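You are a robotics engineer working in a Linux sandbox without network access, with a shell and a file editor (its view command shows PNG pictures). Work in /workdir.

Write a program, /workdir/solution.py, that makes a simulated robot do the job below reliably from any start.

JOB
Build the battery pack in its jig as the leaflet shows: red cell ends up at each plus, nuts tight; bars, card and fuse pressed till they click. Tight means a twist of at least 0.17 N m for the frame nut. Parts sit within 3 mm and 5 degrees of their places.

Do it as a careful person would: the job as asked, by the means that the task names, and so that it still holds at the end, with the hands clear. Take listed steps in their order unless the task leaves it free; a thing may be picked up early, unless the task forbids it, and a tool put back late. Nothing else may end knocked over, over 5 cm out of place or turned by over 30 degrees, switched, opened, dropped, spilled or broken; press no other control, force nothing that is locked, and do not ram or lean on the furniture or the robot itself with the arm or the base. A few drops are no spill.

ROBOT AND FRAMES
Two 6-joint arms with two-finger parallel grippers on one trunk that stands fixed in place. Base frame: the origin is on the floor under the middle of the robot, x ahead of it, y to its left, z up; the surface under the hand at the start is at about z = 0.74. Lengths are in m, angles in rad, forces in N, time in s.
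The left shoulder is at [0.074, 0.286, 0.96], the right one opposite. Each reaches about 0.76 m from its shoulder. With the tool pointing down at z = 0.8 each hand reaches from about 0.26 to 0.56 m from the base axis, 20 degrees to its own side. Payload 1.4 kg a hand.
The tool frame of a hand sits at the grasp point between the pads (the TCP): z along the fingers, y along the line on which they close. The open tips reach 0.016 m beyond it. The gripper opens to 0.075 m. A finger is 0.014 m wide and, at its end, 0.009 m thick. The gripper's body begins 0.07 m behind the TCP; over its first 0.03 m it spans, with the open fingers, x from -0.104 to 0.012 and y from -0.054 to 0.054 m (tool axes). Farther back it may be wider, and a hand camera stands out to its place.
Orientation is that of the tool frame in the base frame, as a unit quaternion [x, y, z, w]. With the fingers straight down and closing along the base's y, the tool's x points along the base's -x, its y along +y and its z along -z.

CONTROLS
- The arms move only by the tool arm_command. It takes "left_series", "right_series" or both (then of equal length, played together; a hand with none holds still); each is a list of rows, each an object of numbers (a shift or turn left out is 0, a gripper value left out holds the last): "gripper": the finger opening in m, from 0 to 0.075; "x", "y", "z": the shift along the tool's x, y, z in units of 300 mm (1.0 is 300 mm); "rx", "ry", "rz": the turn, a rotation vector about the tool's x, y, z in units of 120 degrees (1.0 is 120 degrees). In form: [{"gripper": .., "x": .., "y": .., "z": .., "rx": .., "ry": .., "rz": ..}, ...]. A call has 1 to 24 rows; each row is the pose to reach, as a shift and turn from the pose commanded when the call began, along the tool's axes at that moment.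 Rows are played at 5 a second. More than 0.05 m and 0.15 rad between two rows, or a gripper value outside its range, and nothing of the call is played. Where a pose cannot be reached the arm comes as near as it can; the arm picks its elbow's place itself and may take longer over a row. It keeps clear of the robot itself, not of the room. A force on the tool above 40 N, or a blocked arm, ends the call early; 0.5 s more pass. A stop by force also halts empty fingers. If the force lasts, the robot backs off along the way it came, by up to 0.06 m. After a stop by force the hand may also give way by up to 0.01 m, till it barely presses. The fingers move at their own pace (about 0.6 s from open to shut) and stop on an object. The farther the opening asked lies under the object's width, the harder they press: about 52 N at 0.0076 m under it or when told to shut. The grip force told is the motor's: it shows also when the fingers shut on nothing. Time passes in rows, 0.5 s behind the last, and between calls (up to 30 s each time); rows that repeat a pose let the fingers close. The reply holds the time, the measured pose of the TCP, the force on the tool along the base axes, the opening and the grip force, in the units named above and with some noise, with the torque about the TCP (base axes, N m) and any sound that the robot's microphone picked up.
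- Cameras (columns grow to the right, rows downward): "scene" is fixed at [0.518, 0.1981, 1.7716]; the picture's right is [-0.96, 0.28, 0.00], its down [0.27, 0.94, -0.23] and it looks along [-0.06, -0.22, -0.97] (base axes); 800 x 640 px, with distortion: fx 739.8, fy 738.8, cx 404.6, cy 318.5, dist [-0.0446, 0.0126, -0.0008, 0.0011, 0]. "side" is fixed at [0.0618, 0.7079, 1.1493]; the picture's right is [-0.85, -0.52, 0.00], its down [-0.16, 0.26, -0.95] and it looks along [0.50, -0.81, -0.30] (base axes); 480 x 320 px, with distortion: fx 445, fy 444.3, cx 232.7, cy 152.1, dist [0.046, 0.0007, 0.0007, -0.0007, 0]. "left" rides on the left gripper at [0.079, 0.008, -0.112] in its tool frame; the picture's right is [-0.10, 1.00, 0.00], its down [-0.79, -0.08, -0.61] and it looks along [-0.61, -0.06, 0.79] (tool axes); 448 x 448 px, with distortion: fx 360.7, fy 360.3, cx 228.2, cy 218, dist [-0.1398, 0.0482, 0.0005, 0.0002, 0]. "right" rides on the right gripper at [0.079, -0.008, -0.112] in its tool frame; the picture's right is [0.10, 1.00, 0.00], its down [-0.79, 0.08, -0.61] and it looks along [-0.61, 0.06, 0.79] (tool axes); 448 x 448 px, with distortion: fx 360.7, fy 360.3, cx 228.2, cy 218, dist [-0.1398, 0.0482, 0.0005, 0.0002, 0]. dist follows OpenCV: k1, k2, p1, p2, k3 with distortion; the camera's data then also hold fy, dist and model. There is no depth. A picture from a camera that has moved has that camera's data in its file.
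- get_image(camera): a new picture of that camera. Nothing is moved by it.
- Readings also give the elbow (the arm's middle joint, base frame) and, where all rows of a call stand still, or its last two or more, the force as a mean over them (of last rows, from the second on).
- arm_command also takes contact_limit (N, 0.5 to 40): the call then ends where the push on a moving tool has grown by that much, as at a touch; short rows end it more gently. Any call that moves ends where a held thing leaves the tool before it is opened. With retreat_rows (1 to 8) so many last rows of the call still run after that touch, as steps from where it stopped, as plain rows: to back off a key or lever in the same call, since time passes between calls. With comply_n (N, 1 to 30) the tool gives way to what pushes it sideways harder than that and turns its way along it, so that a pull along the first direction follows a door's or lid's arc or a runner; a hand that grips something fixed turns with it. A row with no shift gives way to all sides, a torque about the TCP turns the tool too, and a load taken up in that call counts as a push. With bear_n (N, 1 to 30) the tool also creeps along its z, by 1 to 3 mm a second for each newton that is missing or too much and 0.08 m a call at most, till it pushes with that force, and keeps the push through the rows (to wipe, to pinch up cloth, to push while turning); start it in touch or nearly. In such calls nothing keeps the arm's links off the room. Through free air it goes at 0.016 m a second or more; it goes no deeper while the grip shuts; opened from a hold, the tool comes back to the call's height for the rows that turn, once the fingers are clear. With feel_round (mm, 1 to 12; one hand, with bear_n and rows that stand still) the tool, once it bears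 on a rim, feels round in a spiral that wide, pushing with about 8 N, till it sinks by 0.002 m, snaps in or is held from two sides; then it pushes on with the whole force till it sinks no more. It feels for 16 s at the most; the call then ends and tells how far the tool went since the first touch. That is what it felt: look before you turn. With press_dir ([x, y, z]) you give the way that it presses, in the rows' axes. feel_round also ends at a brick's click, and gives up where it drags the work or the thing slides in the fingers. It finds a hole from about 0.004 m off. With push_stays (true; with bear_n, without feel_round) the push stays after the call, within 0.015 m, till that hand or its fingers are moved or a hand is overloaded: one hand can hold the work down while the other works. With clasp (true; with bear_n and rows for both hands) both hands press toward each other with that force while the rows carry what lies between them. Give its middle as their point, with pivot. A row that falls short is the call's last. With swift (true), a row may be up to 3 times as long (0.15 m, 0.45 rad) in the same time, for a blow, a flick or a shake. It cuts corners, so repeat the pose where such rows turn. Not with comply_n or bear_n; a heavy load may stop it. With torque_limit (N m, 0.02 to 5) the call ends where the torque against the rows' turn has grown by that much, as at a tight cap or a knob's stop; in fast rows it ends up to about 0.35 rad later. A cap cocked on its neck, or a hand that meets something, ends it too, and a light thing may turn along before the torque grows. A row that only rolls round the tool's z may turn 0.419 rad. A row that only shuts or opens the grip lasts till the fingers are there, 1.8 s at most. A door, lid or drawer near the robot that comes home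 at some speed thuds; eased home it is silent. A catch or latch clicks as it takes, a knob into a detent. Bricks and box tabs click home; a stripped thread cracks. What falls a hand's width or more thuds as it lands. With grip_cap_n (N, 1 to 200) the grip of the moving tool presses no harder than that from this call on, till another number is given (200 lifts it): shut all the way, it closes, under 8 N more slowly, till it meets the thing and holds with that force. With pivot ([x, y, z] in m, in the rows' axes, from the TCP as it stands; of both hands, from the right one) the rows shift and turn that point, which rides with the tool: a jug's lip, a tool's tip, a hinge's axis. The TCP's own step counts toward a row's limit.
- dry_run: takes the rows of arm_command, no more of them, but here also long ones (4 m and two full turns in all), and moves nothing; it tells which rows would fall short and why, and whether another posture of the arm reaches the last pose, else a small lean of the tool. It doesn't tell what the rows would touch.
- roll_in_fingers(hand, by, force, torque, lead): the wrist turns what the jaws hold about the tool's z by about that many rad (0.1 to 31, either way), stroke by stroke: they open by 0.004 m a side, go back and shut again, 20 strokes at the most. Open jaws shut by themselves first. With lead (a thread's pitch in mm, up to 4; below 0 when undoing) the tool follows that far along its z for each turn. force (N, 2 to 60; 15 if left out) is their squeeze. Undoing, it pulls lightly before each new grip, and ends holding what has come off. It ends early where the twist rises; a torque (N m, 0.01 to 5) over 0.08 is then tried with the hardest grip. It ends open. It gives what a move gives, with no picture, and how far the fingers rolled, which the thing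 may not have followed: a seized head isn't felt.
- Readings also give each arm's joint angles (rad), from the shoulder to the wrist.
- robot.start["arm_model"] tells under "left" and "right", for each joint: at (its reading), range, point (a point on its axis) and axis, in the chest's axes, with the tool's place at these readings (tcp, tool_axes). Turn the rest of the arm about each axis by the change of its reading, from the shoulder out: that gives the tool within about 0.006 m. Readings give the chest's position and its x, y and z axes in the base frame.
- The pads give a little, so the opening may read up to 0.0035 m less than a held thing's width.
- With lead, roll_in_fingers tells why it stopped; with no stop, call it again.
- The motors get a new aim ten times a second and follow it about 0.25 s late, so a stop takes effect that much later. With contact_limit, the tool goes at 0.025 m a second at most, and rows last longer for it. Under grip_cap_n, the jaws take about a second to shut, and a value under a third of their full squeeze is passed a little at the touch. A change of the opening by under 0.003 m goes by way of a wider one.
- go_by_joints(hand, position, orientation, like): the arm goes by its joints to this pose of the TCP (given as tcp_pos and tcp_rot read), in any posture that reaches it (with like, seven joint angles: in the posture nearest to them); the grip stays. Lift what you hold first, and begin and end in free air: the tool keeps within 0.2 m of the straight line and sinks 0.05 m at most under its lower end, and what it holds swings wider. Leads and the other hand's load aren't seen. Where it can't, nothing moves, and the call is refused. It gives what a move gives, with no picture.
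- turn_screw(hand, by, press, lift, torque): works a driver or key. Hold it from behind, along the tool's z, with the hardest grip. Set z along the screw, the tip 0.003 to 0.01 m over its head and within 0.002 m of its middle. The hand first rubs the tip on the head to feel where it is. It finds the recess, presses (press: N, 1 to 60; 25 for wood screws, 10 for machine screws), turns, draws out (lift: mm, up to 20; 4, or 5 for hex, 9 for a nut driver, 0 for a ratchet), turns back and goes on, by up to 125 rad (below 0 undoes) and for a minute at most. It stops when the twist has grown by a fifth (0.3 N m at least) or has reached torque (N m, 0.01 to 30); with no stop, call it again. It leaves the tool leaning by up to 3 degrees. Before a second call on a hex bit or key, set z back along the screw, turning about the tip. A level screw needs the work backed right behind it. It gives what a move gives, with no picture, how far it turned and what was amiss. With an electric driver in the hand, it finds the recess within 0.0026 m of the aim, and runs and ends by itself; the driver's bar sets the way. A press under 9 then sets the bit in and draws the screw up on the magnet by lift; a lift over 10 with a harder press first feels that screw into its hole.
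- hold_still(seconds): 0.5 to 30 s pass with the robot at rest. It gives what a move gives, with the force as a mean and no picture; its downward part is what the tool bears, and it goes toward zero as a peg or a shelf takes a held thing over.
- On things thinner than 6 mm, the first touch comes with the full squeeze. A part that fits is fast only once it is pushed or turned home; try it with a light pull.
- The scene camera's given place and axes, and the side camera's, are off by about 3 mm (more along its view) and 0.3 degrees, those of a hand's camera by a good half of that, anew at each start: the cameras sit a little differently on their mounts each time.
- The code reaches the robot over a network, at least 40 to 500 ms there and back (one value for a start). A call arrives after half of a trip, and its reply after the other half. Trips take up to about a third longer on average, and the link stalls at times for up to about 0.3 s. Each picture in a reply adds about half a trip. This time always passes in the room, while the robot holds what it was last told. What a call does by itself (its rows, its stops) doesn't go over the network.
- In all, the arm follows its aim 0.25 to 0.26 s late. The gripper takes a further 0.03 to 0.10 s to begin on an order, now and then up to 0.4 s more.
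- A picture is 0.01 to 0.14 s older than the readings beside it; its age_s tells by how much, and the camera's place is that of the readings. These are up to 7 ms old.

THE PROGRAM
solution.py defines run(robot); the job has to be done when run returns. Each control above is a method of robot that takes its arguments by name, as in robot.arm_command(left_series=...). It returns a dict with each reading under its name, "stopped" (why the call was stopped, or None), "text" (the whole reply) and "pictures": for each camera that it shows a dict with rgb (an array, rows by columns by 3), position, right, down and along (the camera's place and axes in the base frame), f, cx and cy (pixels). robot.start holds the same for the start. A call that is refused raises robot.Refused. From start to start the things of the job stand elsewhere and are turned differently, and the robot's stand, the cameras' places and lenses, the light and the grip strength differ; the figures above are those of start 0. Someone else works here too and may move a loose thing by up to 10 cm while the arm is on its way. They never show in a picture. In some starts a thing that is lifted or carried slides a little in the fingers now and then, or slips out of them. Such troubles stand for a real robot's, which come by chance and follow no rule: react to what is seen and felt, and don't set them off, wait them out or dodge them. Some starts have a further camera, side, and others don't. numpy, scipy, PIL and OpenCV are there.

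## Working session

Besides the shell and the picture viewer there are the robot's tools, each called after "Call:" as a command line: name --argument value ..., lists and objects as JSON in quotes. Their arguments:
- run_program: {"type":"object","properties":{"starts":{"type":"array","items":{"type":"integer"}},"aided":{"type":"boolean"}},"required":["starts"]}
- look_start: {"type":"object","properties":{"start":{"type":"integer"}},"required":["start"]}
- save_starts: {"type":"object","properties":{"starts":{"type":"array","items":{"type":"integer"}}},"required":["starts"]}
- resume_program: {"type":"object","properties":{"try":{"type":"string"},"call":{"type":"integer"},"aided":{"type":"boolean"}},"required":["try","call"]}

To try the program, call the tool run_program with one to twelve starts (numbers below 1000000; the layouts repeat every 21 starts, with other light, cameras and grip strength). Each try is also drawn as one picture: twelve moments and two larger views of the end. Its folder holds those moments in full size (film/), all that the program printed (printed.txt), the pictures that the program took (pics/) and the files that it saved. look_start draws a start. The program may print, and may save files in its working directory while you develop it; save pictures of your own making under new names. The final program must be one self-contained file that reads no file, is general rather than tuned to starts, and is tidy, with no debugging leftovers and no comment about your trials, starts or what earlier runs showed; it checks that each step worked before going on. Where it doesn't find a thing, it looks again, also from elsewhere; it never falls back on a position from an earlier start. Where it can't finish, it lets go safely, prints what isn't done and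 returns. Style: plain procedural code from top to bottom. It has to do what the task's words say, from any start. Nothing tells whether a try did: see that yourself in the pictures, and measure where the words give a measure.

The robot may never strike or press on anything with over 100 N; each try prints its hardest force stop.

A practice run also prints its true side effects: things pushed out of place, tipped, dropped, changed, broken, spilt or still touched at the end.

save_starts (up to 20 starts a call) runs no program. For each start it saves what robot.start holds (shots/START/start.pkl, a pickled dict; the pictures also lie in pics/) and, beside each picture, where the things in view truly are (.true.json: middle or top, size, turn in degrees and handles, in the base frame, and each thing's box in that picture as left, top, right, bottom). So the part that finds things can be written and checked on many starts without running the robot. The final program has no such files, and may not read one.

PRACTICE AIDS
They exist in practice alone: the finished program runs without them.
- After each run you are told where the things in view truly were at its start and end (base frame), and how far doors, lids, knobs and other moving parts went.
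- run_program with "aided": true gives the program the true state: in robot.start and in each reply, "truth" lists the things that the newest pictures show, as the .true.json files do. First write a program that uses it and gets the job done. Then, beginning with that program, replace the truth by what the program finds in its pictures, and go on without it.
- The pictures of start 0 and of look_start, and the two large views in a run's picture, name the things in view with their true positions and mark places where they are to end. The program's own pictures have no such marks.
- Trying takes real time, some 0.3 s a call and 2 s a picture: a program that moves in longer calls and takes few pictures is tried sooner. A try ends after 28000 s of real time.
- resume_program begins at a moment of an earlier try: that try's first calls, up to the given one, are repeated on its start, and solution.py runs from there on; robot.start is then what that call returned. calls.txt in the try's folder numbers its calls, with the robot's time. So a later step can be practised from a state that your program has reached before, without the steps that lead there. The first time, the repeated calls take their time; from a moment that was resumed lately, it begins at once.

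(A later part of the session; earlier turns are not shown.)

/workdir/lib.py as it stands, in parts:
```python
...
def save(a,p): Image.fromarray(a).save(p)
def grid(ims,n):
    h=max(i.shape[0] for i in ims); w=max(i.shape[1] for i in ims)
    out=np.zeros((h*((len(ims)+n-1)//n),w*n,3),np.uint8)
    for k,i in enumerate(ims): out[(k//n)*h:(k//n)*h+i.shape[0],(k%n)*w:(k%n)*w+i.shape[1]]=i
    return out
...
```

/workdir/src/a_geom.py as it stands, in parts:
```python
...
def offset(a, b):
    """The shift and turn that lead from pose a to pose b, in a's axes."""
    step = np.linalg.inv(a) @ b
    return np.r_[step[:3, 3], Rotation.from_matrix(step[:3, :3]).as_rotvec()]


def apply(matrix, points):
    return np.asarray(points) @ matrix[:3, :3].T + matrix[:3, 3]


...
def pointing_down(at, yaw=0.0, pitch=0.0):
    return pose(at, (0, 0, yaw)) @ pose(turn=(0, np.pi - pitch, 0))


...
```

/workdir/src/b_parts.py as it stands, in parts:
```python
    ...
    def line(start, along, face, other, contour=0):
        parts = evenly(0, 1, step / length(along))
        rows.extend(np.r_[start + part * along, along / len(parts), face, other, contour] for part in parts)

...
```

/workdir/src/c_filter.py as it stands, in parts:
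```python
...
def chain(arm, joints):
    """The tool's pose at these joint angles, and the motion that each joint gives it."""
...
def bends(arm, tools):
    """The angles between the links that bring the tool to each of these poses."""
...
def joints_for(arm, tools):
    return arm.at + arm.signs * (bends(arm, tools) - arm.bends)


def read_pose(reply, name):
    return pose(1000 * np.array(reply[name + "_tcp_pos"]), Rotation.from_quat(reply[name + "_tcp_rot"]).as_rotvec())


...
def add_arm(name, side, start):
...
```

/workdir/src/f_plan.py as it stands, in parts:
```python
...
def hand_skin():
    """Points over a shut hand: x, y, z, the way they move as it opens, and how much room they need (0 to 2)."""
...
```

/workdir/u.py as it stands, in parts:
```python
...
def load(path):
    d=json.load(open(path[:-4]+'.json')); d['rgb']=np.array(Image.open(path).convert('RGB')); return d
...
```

```bash
cd /workdir; for r in 005_start2 006_start2; do echo == $r; sed -n '/^def run/,$p' runs/$r/solution.py | head -50; head -c 9000 runs/$r/printed.txt; done
```

```text
== 005_start2
def run(robot):
    init(robot)
    for p,y,pi in [([.33,.15,.90],0,0),([.42,.12,.86],0,25),([.47,.12,.84],0,30),([.49,.17,.83],0,10),([.55,.17,.83],0,25),([.57,.12,.83],0,15),([.57,.20,.82],0,15),([.47,.22,.84],0,0),([.42,.22,.83],-30,20),([.36,.22,.785],0,10),([.33,.22,.785],0,35),([.33,.22,.80],-60,30),([.40,.10,.87],-90,25),([.35,.10,.83],-40,10)]:
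        go('left',T(down(y,pi),p)); pic('left')
    go('left',T(down(0),[0.25,0.35,0.95]))
    go('right',T(down(0),[0.33,-0.2,0.92]))
    for p,y,pi in [([.33,-.33,.80],0,0),([.35,-.33,.785],0,35),([.43,-.33,.80],0,10),([.47,-.32,.84],0,30),([.47,-.32,.85],90,0),([.44,-.34,.85],90,25),([.33,-.26,.85],0,25),([.28,-.26,.79],0,30),([.28,-.26,.85],0,0),([.35,-.12,.84],0,0),([.35,-.12,.84],0,30),([.47,-.18,.87],0,30),([.55,-.20,.87],0,40),([.55,-.10,.90],0,50),([.55,-.02,.90],20,50)]:
        go('right',T(down(y,pi),p)); pic('right')
    pic('scene')
    done()
1 left t 1.2 cmd [0.33 0.15 0.9 ] err mm [ 1.9 -0.8  1.4] deg [-0.1  0.3  0.2] F [0.6, -0.3, 0.7] gap 0.0747 
3 left t 3.1 cmd [0.42 0.12 0.86] err mm [ 4.  -0.3 -0.6] deg [-0.   0.2  0.2] F [-0.3, -0.3, -0.2] gap 0.0747 
5 left t 4.5 cmd [0.47 0.12 0.84] err mm [ 0.9 -0.1 -3.4] deg [-0.2  0.5  0.2] F [-3.4, 1.3, 0.0] gap 0.0747 
7 left t 6.0 cmd [0.49 0.17 0.83] err mm [ 2.5 -0.6  0.5] deg [ 0.2 -0.4  0.5] F [-1.2, -0.5, -0.3] gap 0.0747 
9 left t 7.5 cmd [0.55 0.17 0.83] err mm [-1.   0.6 -0.3] deg [-0.1  0.6  0.1] F [3.3, -0.4, -0.1] gap 0.0747 
11 left t 8.8 cmd [0.57 0.12 0.83] err mm [-0.2  2.   1.6] deg [ 0.5 -0.3 -0.1] F [-1.3, -0.2, 1.1] gap 0.0747 
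13 left t 10.4 cmd [0.57 0.2  0.82] err mm [-2.4  4.3 -2.6] deg [0.4 0.3 0.3] F [6.0, -1.3, -0.5] gap 0.0747 
15 left t 11.9 cmd [0.47 0.22 0.84] err mm [ 0.5 -0.1 -0.8] deg [0.3 0.  0.2] F [4.4, -1.3, 0.3] gap 0.0747 
17 left t 14.0 cmd [0.42 0.22 0.83] err mm [-1.1  1.6 -1.1] deg [0.4 0.4 0.4] F [3.0, -0.5, -1.0] gap 0.0747 
19 left t 15.9 cmd [0.36  0.22  0.785] err mm [ 1.7 -1.2  1.9] deg [ 0.  -0.1 -0.3] F [0.7, 0.1, 0.2] gap 0.0747 
21 left t 17.6 cmd [0.33  0.22  0.785] err mm [ 0.3 -0.2  1. ] deg [ 0.2  0.4 -0.4] F [2.8, -0.7, -1.4] gap 0.0747 
23 left t 20.3 cmd [0.33 0.22 0.8 ] err mm [1.3 0.4 0.3] deg [ 0.4 -0.   0.3] F [-1.6, 0.2, 0.1] gap 0.0747 
25 left t 22.3 cmd [0.4  0.1  0.87] err mm [-1.   1.4 -0.5] deg [-0.2  0.1  0.3] F [-3.7, 1.9, -0.7] gap 0.0747 
27 left t 24.6 cmd [0.35 0.1  0.83] err mm [ 0.6 -0.9 -0.4] deg [-0.3 -0.2 -0.3] F [1.1, -0.4, 0.9] gap 0.0747 
29 left t 27.1 cmd [0.25 0.35 0.95] err mm [-2.1 -2.   0.1] deg [-0.1 -0.3  0.3] F [-0.3, -0.6, -1.3] gap 0.0747 
30 right t 29.1 cmd [ 0.33 -0.2   0.92] err mm [1.1 3.2 0.1] deg [0.1 0.1 0.2] F [-1.2, -0.1, -0.2] gap 0.0751 
31 right t 30.8 cmd [ 0.33 -0.33  0.8 ] err mm [1.2 1.2 2.4] deg [-0.1 -0.1 -0.2] F [-1.1, 0.2, 1.8] gap 0.0751 
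33 right t 32.7 cmd [ 0.35  -0.33   0.785] err mm [-1.   0.5 -0.6] deg [ 0.1  0.3 -0.1] F [1.8, -0.5, -1.4] gap 0.0751 
35 right t 34.4 cmd [ 0.43 -0.33  0.8 ] err mm [-1.   0.5  2.1] deg [ 0.1 -0.4  0.1] F [-2.1, -0.4, 0.0] gap 0.0751 
37 right t 35.9 cmd [ 0.47 -0.32  0.84] err mm [-1.4 -2.6 -1.6] deg [-0.1  0.6  0.2] F [4.0, 0.1, 0.4] gap 0.0751 
39 right t 39.4 cmd [ 0.47 -0.32  0.85] err mm [0.2 0.7 0.7] deg [ 0.3 -0.3 -0.4] F [-3.0, -0.4, -0.4] gap 0.0751 
41 right t 41.2 cmd [ 0.44 -0.34  0.85] err mm [-0.5 -0.2 -0.5] deg [-0.2  0.  -0.1] F [-1.2, 0.4, -0.3] gap 0.0751 
43 right t 44.7 cmd [ 0.33 -0.26  0.85] err mm [-0.5 -0.4 -0.8] deg [0.4 0.  0.3] F [2.5, 0.4, -0.5] gap 0.0751 
45 right t 46.1 cmd [ 0.28 -0.26  0.79] err mm [13.8 -0.1 18.8] deg [-0.   1.8  0.5] F [-0.1, 0.1, 1.8] gap 0.0751 
47 right t 48.0 cmd [ 0.28 -0.26  0.85] err mm [15.4 -0.3 20. ] deg [-0.2  1.4 -0.1] F [-2.4, -0.5, 0.4] gap 0.0751 
49 right t 49.7 cmd [ 0.35 -0.12  0.84] err mm [17.  -1.2 19.4] deg [-0.1  1.3  0.5] F [-3.0, -1.1, 0.7] gap 0.0751 
51 right t 51.6 cmd [ 0.35 -0.12  0.84] err mm [14.2  0.1 17.2] deg [0.2 2.  0.3] F [2.1, 2.0, -0.6] gap 0.0751 
53 right t 53.3 cmd [ 0.47 -0.18  0.87] err mm [14.2 -2.5 16.1] deg [-0.   1.2 -0.4] F [-3.4, -0.4, 0.0] gap 0.0751 
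55 right t 54.9 cmd [ 0.55 -0.2   0.87] err mm [12.9  0.3 14.2] deg [ 0.2  1.4 -0.2] F [1.6, 0.4, 0.8] gap 0.0751 
57 right t 56.4 cmd [ 0.55 -0.1   0.9 ] err mm [12.9 -1.6 12.3] deg [-0.2  1.7  0.2] F [-2.1, -1.4, -0.2] gap 0.0751 
59 right t 57.9 cmd [ 0.55 -0.02  0.9 ] err mm [16.  -2.2 17.2] deg [ 0.5  1.  -0.4] F [-3.3, -3.0, -0.7] gap 0.0751 
== 006_start2
def run(robot):
    init(robot); h='left'; t0=time.time()
    G=T(down(0),[.38,.15,.87])
    go(h,G)
    for i in range(3): go(h,G,hold=4)
    for ax in range(3):
        for d in [1,2,3,4,6,8,7,6,5,4,2,0]:
            H=G.copy(); H[ax,3]+=d/1e3; go(h,H)
    for i in range(8): go(h,T(down(0),[.38,.15,.87-0.005*(i+1)]))
    go(h,G)
    print('real',time.time()-t0)
    for g in(0.075,0.06,0.045,0.03,0.015,0.0):
        go(h,G,grip=g,hold=3); pic(h)
    print('real',time.time()-t0)
    done()
1 left t 1.4 cmd [0.38 0.15 0.87] err mm [ 0.   0.3 -0.9] deg [0.  0.3 0.2] F [-2.8, 1.3, -0.4] gap 0.0747 
2 left t 3.1 cmd [0.38 0.15 0.87] err mm [ 0.1  0.3 -1. ] deg [0.  0.3 0.2] F [-1.8, 0.6, -0.2] gap 0.0747 
3 left t 4.8 cmd [0.38 0.15 0.87] err mm [ 0.2  0.3 -1. ] deg [0.  0.3 0.2] F [-1.8, 1.0, 0.1] gap 0.0747 
4 left t 6.4 cmd [0.38 0.15 0.87] err mm [ 0.3  0.3 -1. ] deg [0.  0.3 0.2] F [-1.3, 0.2, 0.1] gap 0.0747 
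5 left t 7.3 cmd [0.381 0.15  0.87 ] err mm [ 0.5 -0.6 -0.3] deg [-0.1  0.2  0.2] F [-2.4, 0.7, -0.1] gap 0.0747 
6 left t 8.2 cmd [0.382 0.15  0.87 ] err mm [ 0.9 -0.9 -0.3] deg [-0.1  0.1  0.2] F [-4.1, 1.7, -0.5] gap 0.0747 
7 left t 9.1 cmd [0.383 0.15  0.87 ] err mm [ 0.5 -0.4 -0.3] deg [-0.1  0.1  0.2] F [-2.7, 0.3, 0.0] gap 0.0747 
8 left t 9.9 cmd [0.384 0.15  0.87 ] err mm [ 1.4 -1.1 -0.3] deg [-0.1  0.1  0.2] F [-3.9, 1.5, 0.2] gap 0.0747 
9 left t 10.8 cmd [0.386 0.15  0.87 ] err mm [ 1.7 -1.1  0.3] deg [-0.1  0.1  0.2] F [-4.0, 0.5, 0.4] gap 0.0747 
10 left t 11.7 cmd [0.388 0.15  0.87 ] err mm [ 0.7 -1.6  0.7] deg [-0.1  0.   0.2] F [-3.0, 1.0, 0.0] gap 0.0747 
11 left t 12.5 cmd [0.387 0.15  0.87 ] err mm [ 1.5 -1.2  0.8] deg [-0.1  0.   0.2] F [0.9, 0.1, 0.4] gap 0.0747 
12 left t 13.4 cmd [0.386 0.15  0.87 ] err mm [ 1. -1.  0.] deg [0.  0.3 0.2] F [2.4, -1.1, -0.4] gap 0.0747 
13 left t 14.2 cmd [0.385 0.15  0.87 ] err mm [ 0.8 -0.2  0. ] deg [0.  0.3 0.2] F [2.7, -1.8, -0.2] gap 0.0747 
14 left t 15.1 cmd [0.384 0.15  0.87 ] err mm [ 0.1 -0.1 -0.4] deg [0.1 0.6 0.1] F [-0.4, 0.4, -1.4] gap 0.0747 
15 left t 16.0 cmd [0.382 0.15  0.87 ] err mm [ 0.2  0.2 -0.1] deg [0.1 0.6 0. ] F [3.3, -1.1, -0.6] gap 0.0747 
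16 left t 16.9 cmd [0.38 0.15 0.87] err mm [-0.5  0.8 -1.3] deg [0.1 0.6 0. ] F [0.0, -0.9, -0.2] gap 0.0747 
17 left t 17.8 cmd [0.38  0.151 0.87 ] err mm [-0.3  0.4 -0.8] deg [0.1 0.6 0.1] F [1.3, -0.2, -0.3] gap 0.0747 
18 left t 18.6 cmd [0.38  0.152 0.87 ] err mm [-0.7  0.5 -1.4] deg [0.1 0.5 0.2] F [2.3, -0.2, -1.1] gap 0.0747 
19 left t 19.5 cmd [0.38  0.153 0.87 ] err mm [-0.1  0.8 -1.5] deg [0.1 0.5 0.2] F [0.7, -0.7, -0.2] gap 0.0747 
20 left t 20.4 cmd [0.38  0.154 0.87 ] err mm [-0.2  0.6 -0.9] deg [0.1 0.5 0.2] F [2.3, -1.1, -0.3] gap 0.0747 
21 left t 21.2 cmd [0.38  0.156 0.87 ] err mm [-0.9  0.  -0.8] deg [0.  0.3 0.2] F [3.1, -2.1, -0.3] gap 0.0747 
22 left t 22.1 cmd [0.38  0.158 0.87 ] err mm [-0.5 -0.5 -0.9] deg [0.1 0.5 0.2] F [2.6, -1.9, -0.1] gap 0.0747 
23 left t 22.9 cmd [0.38  0.157 0.87 ] err mm [-0.6  0.5 -0.9] deg [0.1 0.5 0.2] F [2.4, -2.2, 0.7] gap 0.0747 
24 left t 23.8 cmd [0.38  0.156 0.87 ] err mm [-0.8  0.9 -0.9] deg [0.1 0.5 0.1] F [1.2, -0.1, 0.5] gap 0.0747 
25 left t 24.7 cmd [0.38  0.155 0.87 ] err mm [-1.1  1.3 -0.7] deg [0.1 0.5 0. ] F [-0.4, -0.8, -0.2] gap 0.0747 
26 left t 25.5 cmd [0.38  0.154 0.87 ] err mm [ 0.1  0.4 -0.2] deg [ 0.   0.2 -0.1] F [0.7, -0.2, 0.7] gap 0.0747 
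27 left t 26.4 cmd [0.38  0.152 0.87 ] err mm [ 0.2  0.9 -0.2] deg [-0.1  0.2 -0.3] F [-1.4, 1.0, -0.7] gap 0.0747 
28 left t 27.2 cmd [0.38 0.15 0.87] err mm [ 0.6  0.8 -0.6] deg [-0.1  0.2 -0.3] F [-2.4, 1.7, -0.3] gap 0.0747 
29 left t 28.1 cmd [0.38  0.15  0.871] err mm [ 0.8  0.7 -0.7] deg [-0.1  0.1 -0.2] F [-1.1, 0.6, -0.8] gap 0.0747 
30 left t 29.0 cmd [0.38  0.15  0.872] err mm [ 0.3  0.2 -1.3] deg [-0.1  0.2 -0.3] F [-1.2, 1.4, -0.1] gap 0.0747 
31 left t 29.9 cmd [0.38  0.15  0.873] err mm [ 0.3  0.2 -1.5] deg [ 0.   0.2 -0.3] F [-0.5, 0.7, -0.8] gap 0.0747 
32 left t 30.7 cmd [0.38  0.15  0.874] err mm [ 0.3  0.2 -1.3] deg [ 0.   0.3 -0.3] F [-0.4, 0.1, -1.2] gap 0.0747 
33 left t 31.6 cmd [0.38  0.15  0.876] err mm [ 0.2  0.4 -2.2] deg [ 0.   0.3 -0.3] F [0.3, 0.1, -1.7] gap 0.0747 
34 left t 32.5 cmd [0.38  0.15  0.878] err mm [ 0.1  0.4 -2.7] deg [ 0.   0.3 -0.3] F [0.2, -0.4, -0.8] gap 0.0747 
35 left t 33.3 cmd [0.38  0.15  0.877] err mm [ 0.2  0.4 -1.7] deg [ 0.   0.3 -0.3] F [0.7, -0.4, -0.5] gap 0.0747 
36 left t 34.2 cmd [0.38  0.15  0.876] err mm [ 0.   0.4 -1. ] deg [ 0.   0.3 -0.3] F [1.4, -0.5, -0.6] gap 0.0747 
37 left t 35.0 cmd [0.38  0.15  0.875] err mm [-0.4  0.5 -0.4] deg [ 0.   0.5 -0.3] F [1.9, -0.2, 0.4] gap 0.0747 
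38 left t 35.9 cmd [0.38  0.15  0.874] err mm [-0.8  1.1 -0.7] deg [ 0.1  0.5 -0.3] F [-1.9, 1.2, 0.5] gap 0.0747 
39 left t 36.8 cmd [0.38  0.15  0.872] err mm [-0.7  0.6  0.1] deg [ 0.   0.3 -0.3] F [2.2, -1.0, 1.2] gap 0.0747 
40 left t 37.7 cmd [0.38 0.15 0.87] err mm [-0.3  0.5  0.7] deg [ 0.   0.2 -0.3] F [1.4, 0.5, 1.3] gap 0.0747 
41 left t 38.5 cmd [0.38  0.15  0.865] err mm [-0.6  0.4  0.7] deg [ 0.   0.2 -0.3] F [0.3, 0.3, -0.7] gap 0.0747 
42 left t 39.4 cmd [0.38 0.15 0.86] err mm [-1.1  0.5  0.8] deg [ 0.   0.2 -0.3] F [0.1, -0.8, 1.2] gap 0.0747 
43 left t 40.3 cmd [0.38  0.15  0.855] err mm [-1.1  1.   1.4] deg [ 0.   0.3 -0.3] F [-1.2, 0.4, 0.3] gap 0.0747 
44 left t 41.1 cmd [0.38 0.15 0.85] err mm [-1.1  0.6  0.7] deg [ 0.   0.2 -0.3] F [0.1, 0.4, 1.1] gap 0.0747 
45 left t 42.0 cmd [0.38  0.15  0.845] err mm [0.  0.5 1.3] deg [ 0.   0.2 -0.2] F [1.8, -1.6, 1.0] gap 0.0747 
46 left t 42.9 cmd [0.38 0.15 0.84] err mm [ 0.   0.5 -0.2] deg [ 0.   0.3 -0.2] F [-1.0, 1.7, 2.0] gap 0.0747 
47 left t 43.7 cmd [0.38  0.15  0.835] err mm [-0.1  0.7  0.8] deg [ 0.   0.2 -0.2] F [-0.5, 0.2, 1.0] gap 0.0747 
48 left t 44.6 cmd [0.38 0.15 0.83] err mm [0.1 0.7 0.4] deg [ 0.   0.2 -0.2] F [-0.1, 1.1, 1.1] gap 0.0747 
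49 left t 45.6 cmd [0.38 0.15 0.87] err mm [-0.1  1.9 -1.8] deg [ 0.   0.3 -0.1] F [0.1, -0.4, -1.0] gap 0.0747 
real 43.793710708618164
50 left t 47.1 cmd [0.38 0.15 0.87] err mm [ 0.2  2.  -1.3] deg [ 0.   0.3 -0.1] F [-0.4, -1.2, -1.2] gap 0.0747 
52 left t 49.0 cmd [0.38 0.15 0.87] err mm [ 0.1  2.2 -0.5] deg [ 0.1  0.  -0.2] F [-0.5, 1.4, -0.9] gap 0.0598 
54 left t 50.9 cmd [0.38 0.15 0.87] err mm [ 0.1  2.  -0.3] deg [ 0.1  0.  -0.2] F [-0.5, 0.4, -0.3] gap 0.0454 
56 left t 52.8 cmd [0.38 0.15 0.87] err mm [1.1 2.2 0.2] deg [ 0.  -0.1 -0.1] F [1.2, -1.2, 0.0] gap 0.0301 
58 left t 54.7 cmd [0.38 0.15 0.87] err mm [ 0.3  2.6 -0.3] deg [0.1 0.  0. ] F [0.9, -1.4, -0.1] gap 0.015 
60 left t 56.6 cmd [0.38 0.15 0.87] err mm [ 0.2  2.4 -0.4] deg [ 0.1  0.  -0.1] F [0.3, -1.8, 0.1] gap 0.0 
real 59.86365270614624
```

```bash
cd /workdir; cp solution.py collect.py; cat > build.py <<'E'
import sys,glob,os
parts=['a_geom','col']+sorted(os.path.basename(p)[:-3] for p in glob.glob('/workdir/src/[b-y]_*.py'))
text=''.join(open(f'/workdir/src/{p}.py').read() for p in parts if os.path.exists(f'/workdir/src/{p}.py'))
for extra in sys.argv[1:]: text+='\n\n'+open(extra).read()
open('/workdir/solution.py','w').write(text.rstrip()+'\n')
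print(len(text.splitlines()),'lines')
E
mkdir -p dev; cat > dev/dry.py <<'E'
import pickle
def run(robot):
    s=robot.start
    world.__dict__.update(state=np.zeros(STATES),spread=np.zeros((STATES,STATES)),used=0,nodes=[],things=[],top=None,strangers=0)
    world.arms=[add_arm('left',1,s),add_arm('right',-1,s)]
    U=np.repeat([300,120*DEG],3)
    def rows(arm,G,n):
        js=np.linspace(joints_for(arm,arm.read),joints_for(arm,G),n+1)[1:]
        return [dict(zip(('x','y','z','rx','ry','rz'),map(float,offset(arm.read,chain(arm,j)[0])/U))) for j in js]
    for a in world.arms:
        r=robot.arm_command(**{a.name+'_series':rows(a,pointing_down((200,a.side*520,980),a.side*50*DEG),24)})
        a.read=read_pose(r,a.name)
    rng=np.random.default_rng(int(abs(s['right_tcp_pos'][0])*1e4)); out=[]
    for a in world.arms:
        r=robot.arm_command(**{a.name+'_series':rows(a,pointing_down((400,a.side*200,900),0),24)}); a.read=read_pose(r,a.name)
        n=0
        while n<200:
            G=pointing_down((rng.uniform(220,380),a.side*rng.uniform(-150,420),rng.uniform(750,880)),rng.uniform(-150,150)*DEG,rng.uniform(-35,70)*DEG)
            j=joints_for(a,G)
            if np.minimum(j-a.limits[0],a.limits[1]-j).min()<0.05 or j[2]<0.3: continue
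            n+=1
            t=robot.dry_run(**{a.name+'_series':rows(a,G,4)})['text']
            out.append((a.name,G,j,t))
            if 'every row' not in t: print(a.name,G[:3,3].round(),j.round(2),t[:300])
        r=robot.arm_command(**{a.name+'_series':rows(a,pointing_down((200,a.side*520,980),a.side*50*DEG),24)}); a.read=read_pose(r,a.name)
    pickle.dump((out,world.arms),open('dry.pkl','wb'))
E
python build.py dev/dry.py
```

```text
1073 lines
```

Call:
run_program --starts '[0,1,2]'

```text
start 0: the program ran to its end; ended at 228 s after 406 calls; force stops 0; side effects: none; picture: runs/010_start0/film.png
truly, at the start (base frame, m): 
truly, at the end (base frame, m): 
1.52 -0.06] right hand would fall short: row 4 (row 4: the arm would meet the robot's body; short by 0.027 m and 0.14 rad; no clear posture reaches the last pose from here; it does with the tool turned by [-0.07, 0.227, 0.122] rad about the base axes)
right [260. -13. 820.] [1.27 0.35 2.29 0.16 2.47 1.14] right hand would fall short: row 3, 4 (row 3: the arm would meet the robot's body; short by 0.013 m and 0.052 rad; no clear posture reaches the last pose from here; it does with the tool turned by [0.017, 0.524, 0.0] rad about the base axes)
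right [ 243. -127.  794.] [1.34 0.48 2.45 0.52 2.75 1.91] right hand would fall short: row 3, 4 (row 3: the arm would meet the robot's body; short by 0.035 m and 0.332 rad; no clear posture reaches the last pose from here)
right [ 280. -234.  860.] [ 0.85 -0.14  2.67  0.45  2.61  1.39] right hand would fall short: row 4 (row 4: the arm would meet the robot's body; short by 0.019 m and 0.227 rad; no clear posture reaches the last pose from here; it does with the tool turned by [0.035, 0.209, -0.157] rad about the base axes)
right [283. 124. 800.] [ 1.26  1.15  0.85  1.24  1.84 -1.22] right hand would fall short: row 4 (row 4: the arm would meet the robot's body; short by 0.004 m and 0.017 rad; no clear posture reaches the last pose from here; it does with the tool turned by [0.157, 0.209, 0.0] rad about the base axes)
right [253. -57. 765.] [ 1.03  0.31  2.63 -0.39  1.95  0.51] right hand would fall short: row 4 (row 4: the arm would meet the robot's body; short by 0.055 m and 0.209 rad; no clear posture reaches the last pose from here)
right [240. -59. 784.] [ 1.05  0.21  2.56 -0.11  1.95  0.61] right hand would fall short: row 4 (row 4: the arm would meet the robot's body; short by 0.058 m and 0.192 rad; no clear posture reaches the last pose from here; it does with the tool turned by [-0.175, 0.489, 0.0] rad about the base axes)
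right [301.  -2. 850.] [1.15 0.53 1.79 0.85 2.43 1.6 ] right hand would fall short: row 4 (row 4: the arm would meet the robot's body; short by 0.012 m and 0.07 rad; no clear posture reaches the last pose from here; it does with the tool turned by [-0.157, 0.07, -0.192] rad about the base axes)
right [222. -20. 815.] [ 1.15  0.16  2.86 -0.84  1.83  0.17] right hand would fall short: row 4 (row 4: the arm would meet the robot's body; short by 0.065 m and 0.279 rad; no clear posture reaches the last pose from here; it does with the tool turned by [-0.14, 0.401, 0.314] rad about the base axes)

start 1: the program ran to its end; ended at 71 s after 406 calls; force stops 0; side effects: none; picture: runs/010_start1/film.png
truly, at the start (base frame, m): 
truly, at the end (base frame, m): 
ut the base axes)
right [275.  83. 769.] [ 1.15  0.59  2.22 -0.43  1.9   0.32] right hand would fall short: row 4 (row 4: the arm would meet the robot's body; short by 0.013 m and 0.035 rad; no clear posture reaches the last pose from here; it does with the tool turned by [-0.017, 0.227, 0.14] rad about the base axes)
right [ 265. -252.  765.] [ 0.84  0.4   2.7   0.11  2.1  -1.43] right hand would fall short: row 4 (row 4: the arm would meet the robot's body; short by 0.01 m and 0.157 rad; no clear posture reaches the last pose from here; it does with the tool turned by [-0.489, 0.0, -0.192] rad about the base axes)
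right [241.  48. 823.] [ 1.23  0.68  1.58  0.92  1.66 -1.19] right hand would fall short: row 4 (row 4: the arm would meet the robot's body; short by 0.027 m and 0.175 rad; no clear posture reaches the last pose from here; it does with the tool turned by [-0.192, 0.175, -0.017] rad about the base axes)
right [246.  48. 785.] [ 1.17  0.45  2.21 -0.07  1.92  0.51] right hand would fall short: row 4 (row 4: the arm would meet the robot's body; short by 0.064 m and 0.175 rad; no clear posture reaches the last pose from here; it does with the tool turned by [-0.279, 0.436, 0.0] rad about the base axes)
right [244.  44. 809.] [1.4  0.6  1.99 0.41 2.64 1.41] right hand would fall short: row 3, 4 (row 3: the arm would meet the robot's body; short by 0.022 m and 0.087 rad; no clear posture reaches the last pose from here)
right [228.  80. 816.] [ 1.07  0.36  2.37 -0.43  1.31 -0.23] right hand would fall short: row 4 (row 4: the arm would meet the robot's body; short by 0.004 m and 0.017 rad; no clear posture reaches the last pose from here; it does with the tool turned by [-0.262, 0.035, 0.0] rad about the base axes)
right [241.  94. 773.] [1.42 0.77 1.86 0.24 2.6  1.25] right hand would fall short: row 3, 4 (row 3: the arm would meet the robot's body; short by 0.008 m and 0.017 rad; no clear posture reaches the last pose from here)
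right [263. -18. 818.] [ 1.24  0.33  2.73 -0.88  2.33  0.45] right hand would fall short: row 4 (row 4: the arm would meet the robot's body; short by 0.055 m and 0.244 rad; no clear posture reaches the last pose from here)
right [ 244. -330.  766.] [-0.18  0.12  2.68  0.17  1.61  0.22] right hand would fall short: row 4 (row 4: the arm would meet the robot's body; short by 0.006 m and 0.017 rad; no clear posture reaches the last pose from here; it does with the tool turned by [-0.087, 0.244, -0.035] rad about the base axes)

start 2: the program ran to its end; ended at 98 s after 406 calls; force stops 0; side effects: none; picture: runs/010_start2/film.png
truly, at the start (base frame, m): 
truly, at the end (base frame, m): 
s body; short by 0.023 m and 0.07 rad; no clear posture reaches the last pose from here; it does with the tool turned by [-0.122, 0.244, 0.0] rad about the base axes)
right [228.  74. 825.] [ 1.21  0.82  1.29  1.06  1.59 -0.54] right hand would fall short: row 4 (row 4: the arm would meet the robot's body; short by 0.008 m and 0.035 rad; no clear posture reaches the last pose from here; it does with the tool turned by [-0.052, 0.262, -0.017] rad about the base axes)
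right [234. -74. 806.] [1.05 0.22 2.33 0.46 2.05 1.3 ] right hand would fall short: row 4 (row 4: the arm would meet the robot's body; short by 0.006 m and 0.017 rad; no clear posture reaches the last pose from here; it does with the tool turned by [-0.105, 0.227, -0.087] rad about the base axes)
right [226. 101. 785.] [1.2  0.63 1.82 0.28 1.69 0.27] right hand would fall short: row 4 (row 4: the arm would meet the robot's body; short by 0.029 m and 0.07 rad; no clear posture reaches the last pose from here; it does with the tool turned by [-0.209, 0.157, 0.0] rad about the base axes)
right [ 228. -399.  758.] [-0.51  0.18  2.65  0.36  1.85  1.76] right hand would fall short: row 4 (row 4: the arm would meet the robot's body; short by 0.029 m and 0.209 rad; no clear posture reaches the last pose from here)
right [308.   5. 822.] [ 1.07  0.32  2.44 -0.42  2.14  0.48] right hand would fall short: row 4 (row 4: the arm would meet the robot's body; short by 0.007 m and 0.035 rad; no clear posture reaches the last pose from here; it does with the tool turned by [0.035, 0.209, 0.157] rad about the base axes)
right [ 235. -111.  830.] [ 1.08  0.18  2.3   0.69  1.7  -1.36] right hand would fall short: row 4 (row 4: the arm would meet the robot's body; short by 0.019 m and 0.244 rad; no clear posture reaches the last pose from here; it does with the tool turned by [-0.017, 0.262, -0.017] rad about the base axes)
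right [263.  26. 807.] [ 1.3   0.78  1.62  0.9   2.01 -1.22] right hand would fall short: row 4 (row 4: the arm would meet the robot's body; short by 0.034 m and 0.244 rad; no clear posture reaches the last pose from here; it does with the tool turned by [-0.07, 0.489, -0.175] rad about the base axes)
right [ 245. -101.  797.] [1.19 0.25 2.52 0.24 2.43 1.38] right hand would fall short: row 3, 4 (row 3: the arm would meet the robot's body; short by 0.019 m and 0.105 rad; no clear posture reaches the last pose from here; it does with the tool turned by [0.14, 0.506, 0.0] rad about the base axes)
```

```bash
cd /workdir; cat > d1.py <<'E'
from lib import *
skin_=hand_skin()
rows=[]
for k in range(3):
    out,arms=pickle.load(open(f'runs/010_start{k}/dry.pkl','rb'))
    for name,G,j,t in out:
        a=[x for x in arms if x.name==name][0]
        bad='every row' not in t
        if bad and '4' not in t.split('(')[0]: continue
        pts=apply(G,[(0,0,0),(0,0,-80),(79,0,-120),(-90,0,-80),(-43,0,-200),a.wrist])
        b=bends(a,G); lean=b[1]+b[2]+b[3]
        neck=a.foot+np.array([np.cos(b[0]),np.sin(b[0]),0])*(a.links[0]+a.links[1]*np.sin(b[1])+a.links[2]*np.sin(b[1]+b[2]))+np.array([0,0,1])*(a.links[1]*np.cos(b[1])+a.links[2]*np.cos(b[1]+b[2]))
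        rows.append((k,a.side,bad,np.vstack([pts,neck]),j,a.foot))
print(arms[0].wrist,arms[0].links,arms[0].foot,arms[0].bends,arms[0].at)
import matplotlib; matplotlib.use('Agg'); import matplotlib.pyplot as P
f,ax=P.subplots(2,3,figsize=(18,12))
for i,x in zip((0,2,4,5,6),ax.ravel()):
    for k,s,bad,p,j,ft in rows: x.plot(p[i,0],p[i,1]*s,'rx' if bad else 'g.')
    x.set_title(str(i)); x.grid(); x.set_aspect('equal')
x=ax[1,2]
for k,s,bad,p,j,ft in rows: x.plot(p[[0,1,2,4,5],0].min(),j[2],'rx' if bad else 'g.')
P.tight_layout(); P.savefig('v/a.png',dpi=70)
pickle.dump(rows,open('v/dry.pkl','wb'))
E
OMP_NUM_THREADS=1 python d1.py
```

```text
[ -43.97    0.02 -166.31] (np.float64(19.994499243541963), np.float64(264.04306466938317), np.float64(252.1924265318053), np.float64(74.00617418190363)) [ 60.1 300.1 959.9] [-0.48  0.18  1.38  1.59 -0.01 -0.48] [0.48 0.18 1.62 1.35 1.57 0.48]Traceback (most recent call last):
  File "/workdir/d1.py", line 15, in <module>
    import matplotlib; matplotlib.use('Agg'); import matplotlib.pyplot as P
    ^^^^^^^^^^^^^^^^^
ModuleNotFoundError: No module named 'matplotlib'
```

View /workdir/v/a.png

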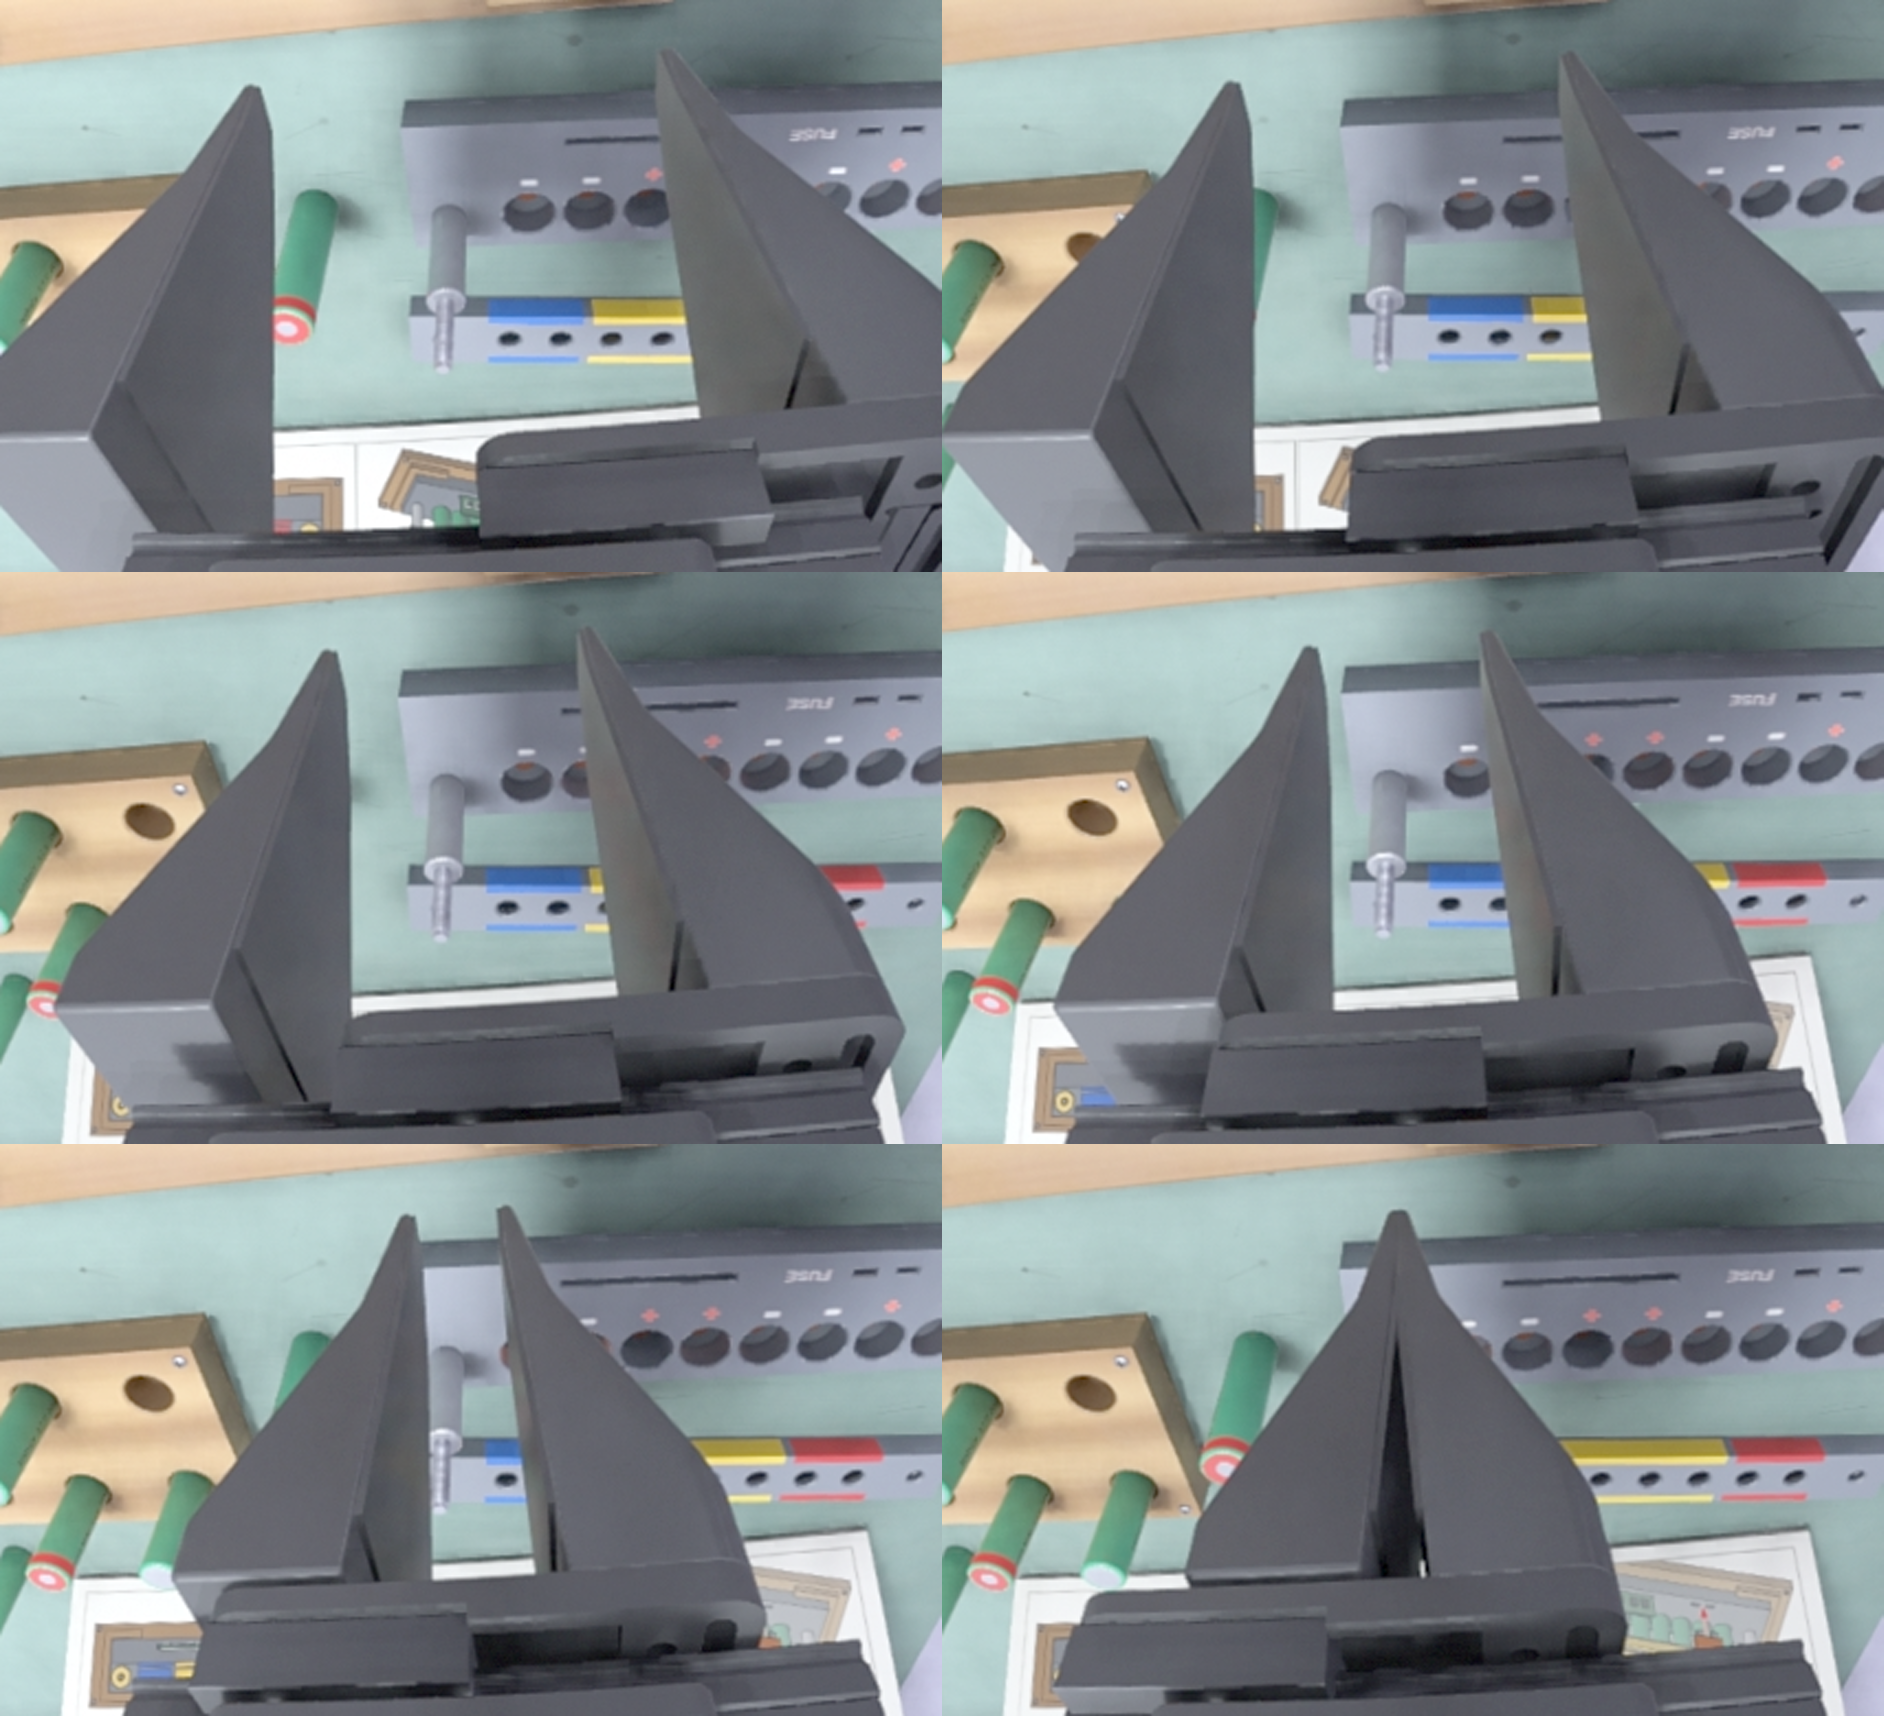

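```bash
cd /workdir; sed -i '/^import matplotlib/,$d' d1.py; cat >> d1.py <<'E'
pickle.dump(rows,open('v/dry.pkl','wb'))
ims=[]
for i in (0,1,2,4,5,6):
    im=np.full((800,400,3),255,np.uint8)
    for g in range(0,800,50): cv2.line(im,(0,g),(400,g),(220,220,220)); cv2.line(im,(g,0),(g,800),(220,220,220))
    for k,s,bad,p,j,ft in rows: cv2.circle(im,(int(p[i,0]),int(550-p[i,1]*s)),2,(255,0,0) if bad else (0,160,0),-1)
    cv2.putText(im,str(i),(10,30),0,1,(0,0,0),2); ims.append(im)
save(grid(ims[:1]+ims[2:],5),'v/a.png')
print([r[5] for r in rows[::200]])
E
OMP_NUM_THREADS=1 python d1.py
```

```text
[ -43.97    0.02 -166.31] (np.float64(19.994499243541963), np.float64(264.04306466938317), np.float64(252.1924265318053), np.float64(74.00617418190363)) [ 60.1 300.1 959.9] [-0.48  0.18  1.38  1.59 -0.01 -0.48] [0.48 0.18 1.62 1.35 1.57 0.48]
[array([ 60., 300., 960.]), array([  60., -300.,  960.]), array([ 59.9, 299.9, 960. ]), array([  59.9, -300.1,  960. ]), array([ 60.1, 300.1, 959.9]), array([  60.1, -299.9,  959.9])]
```

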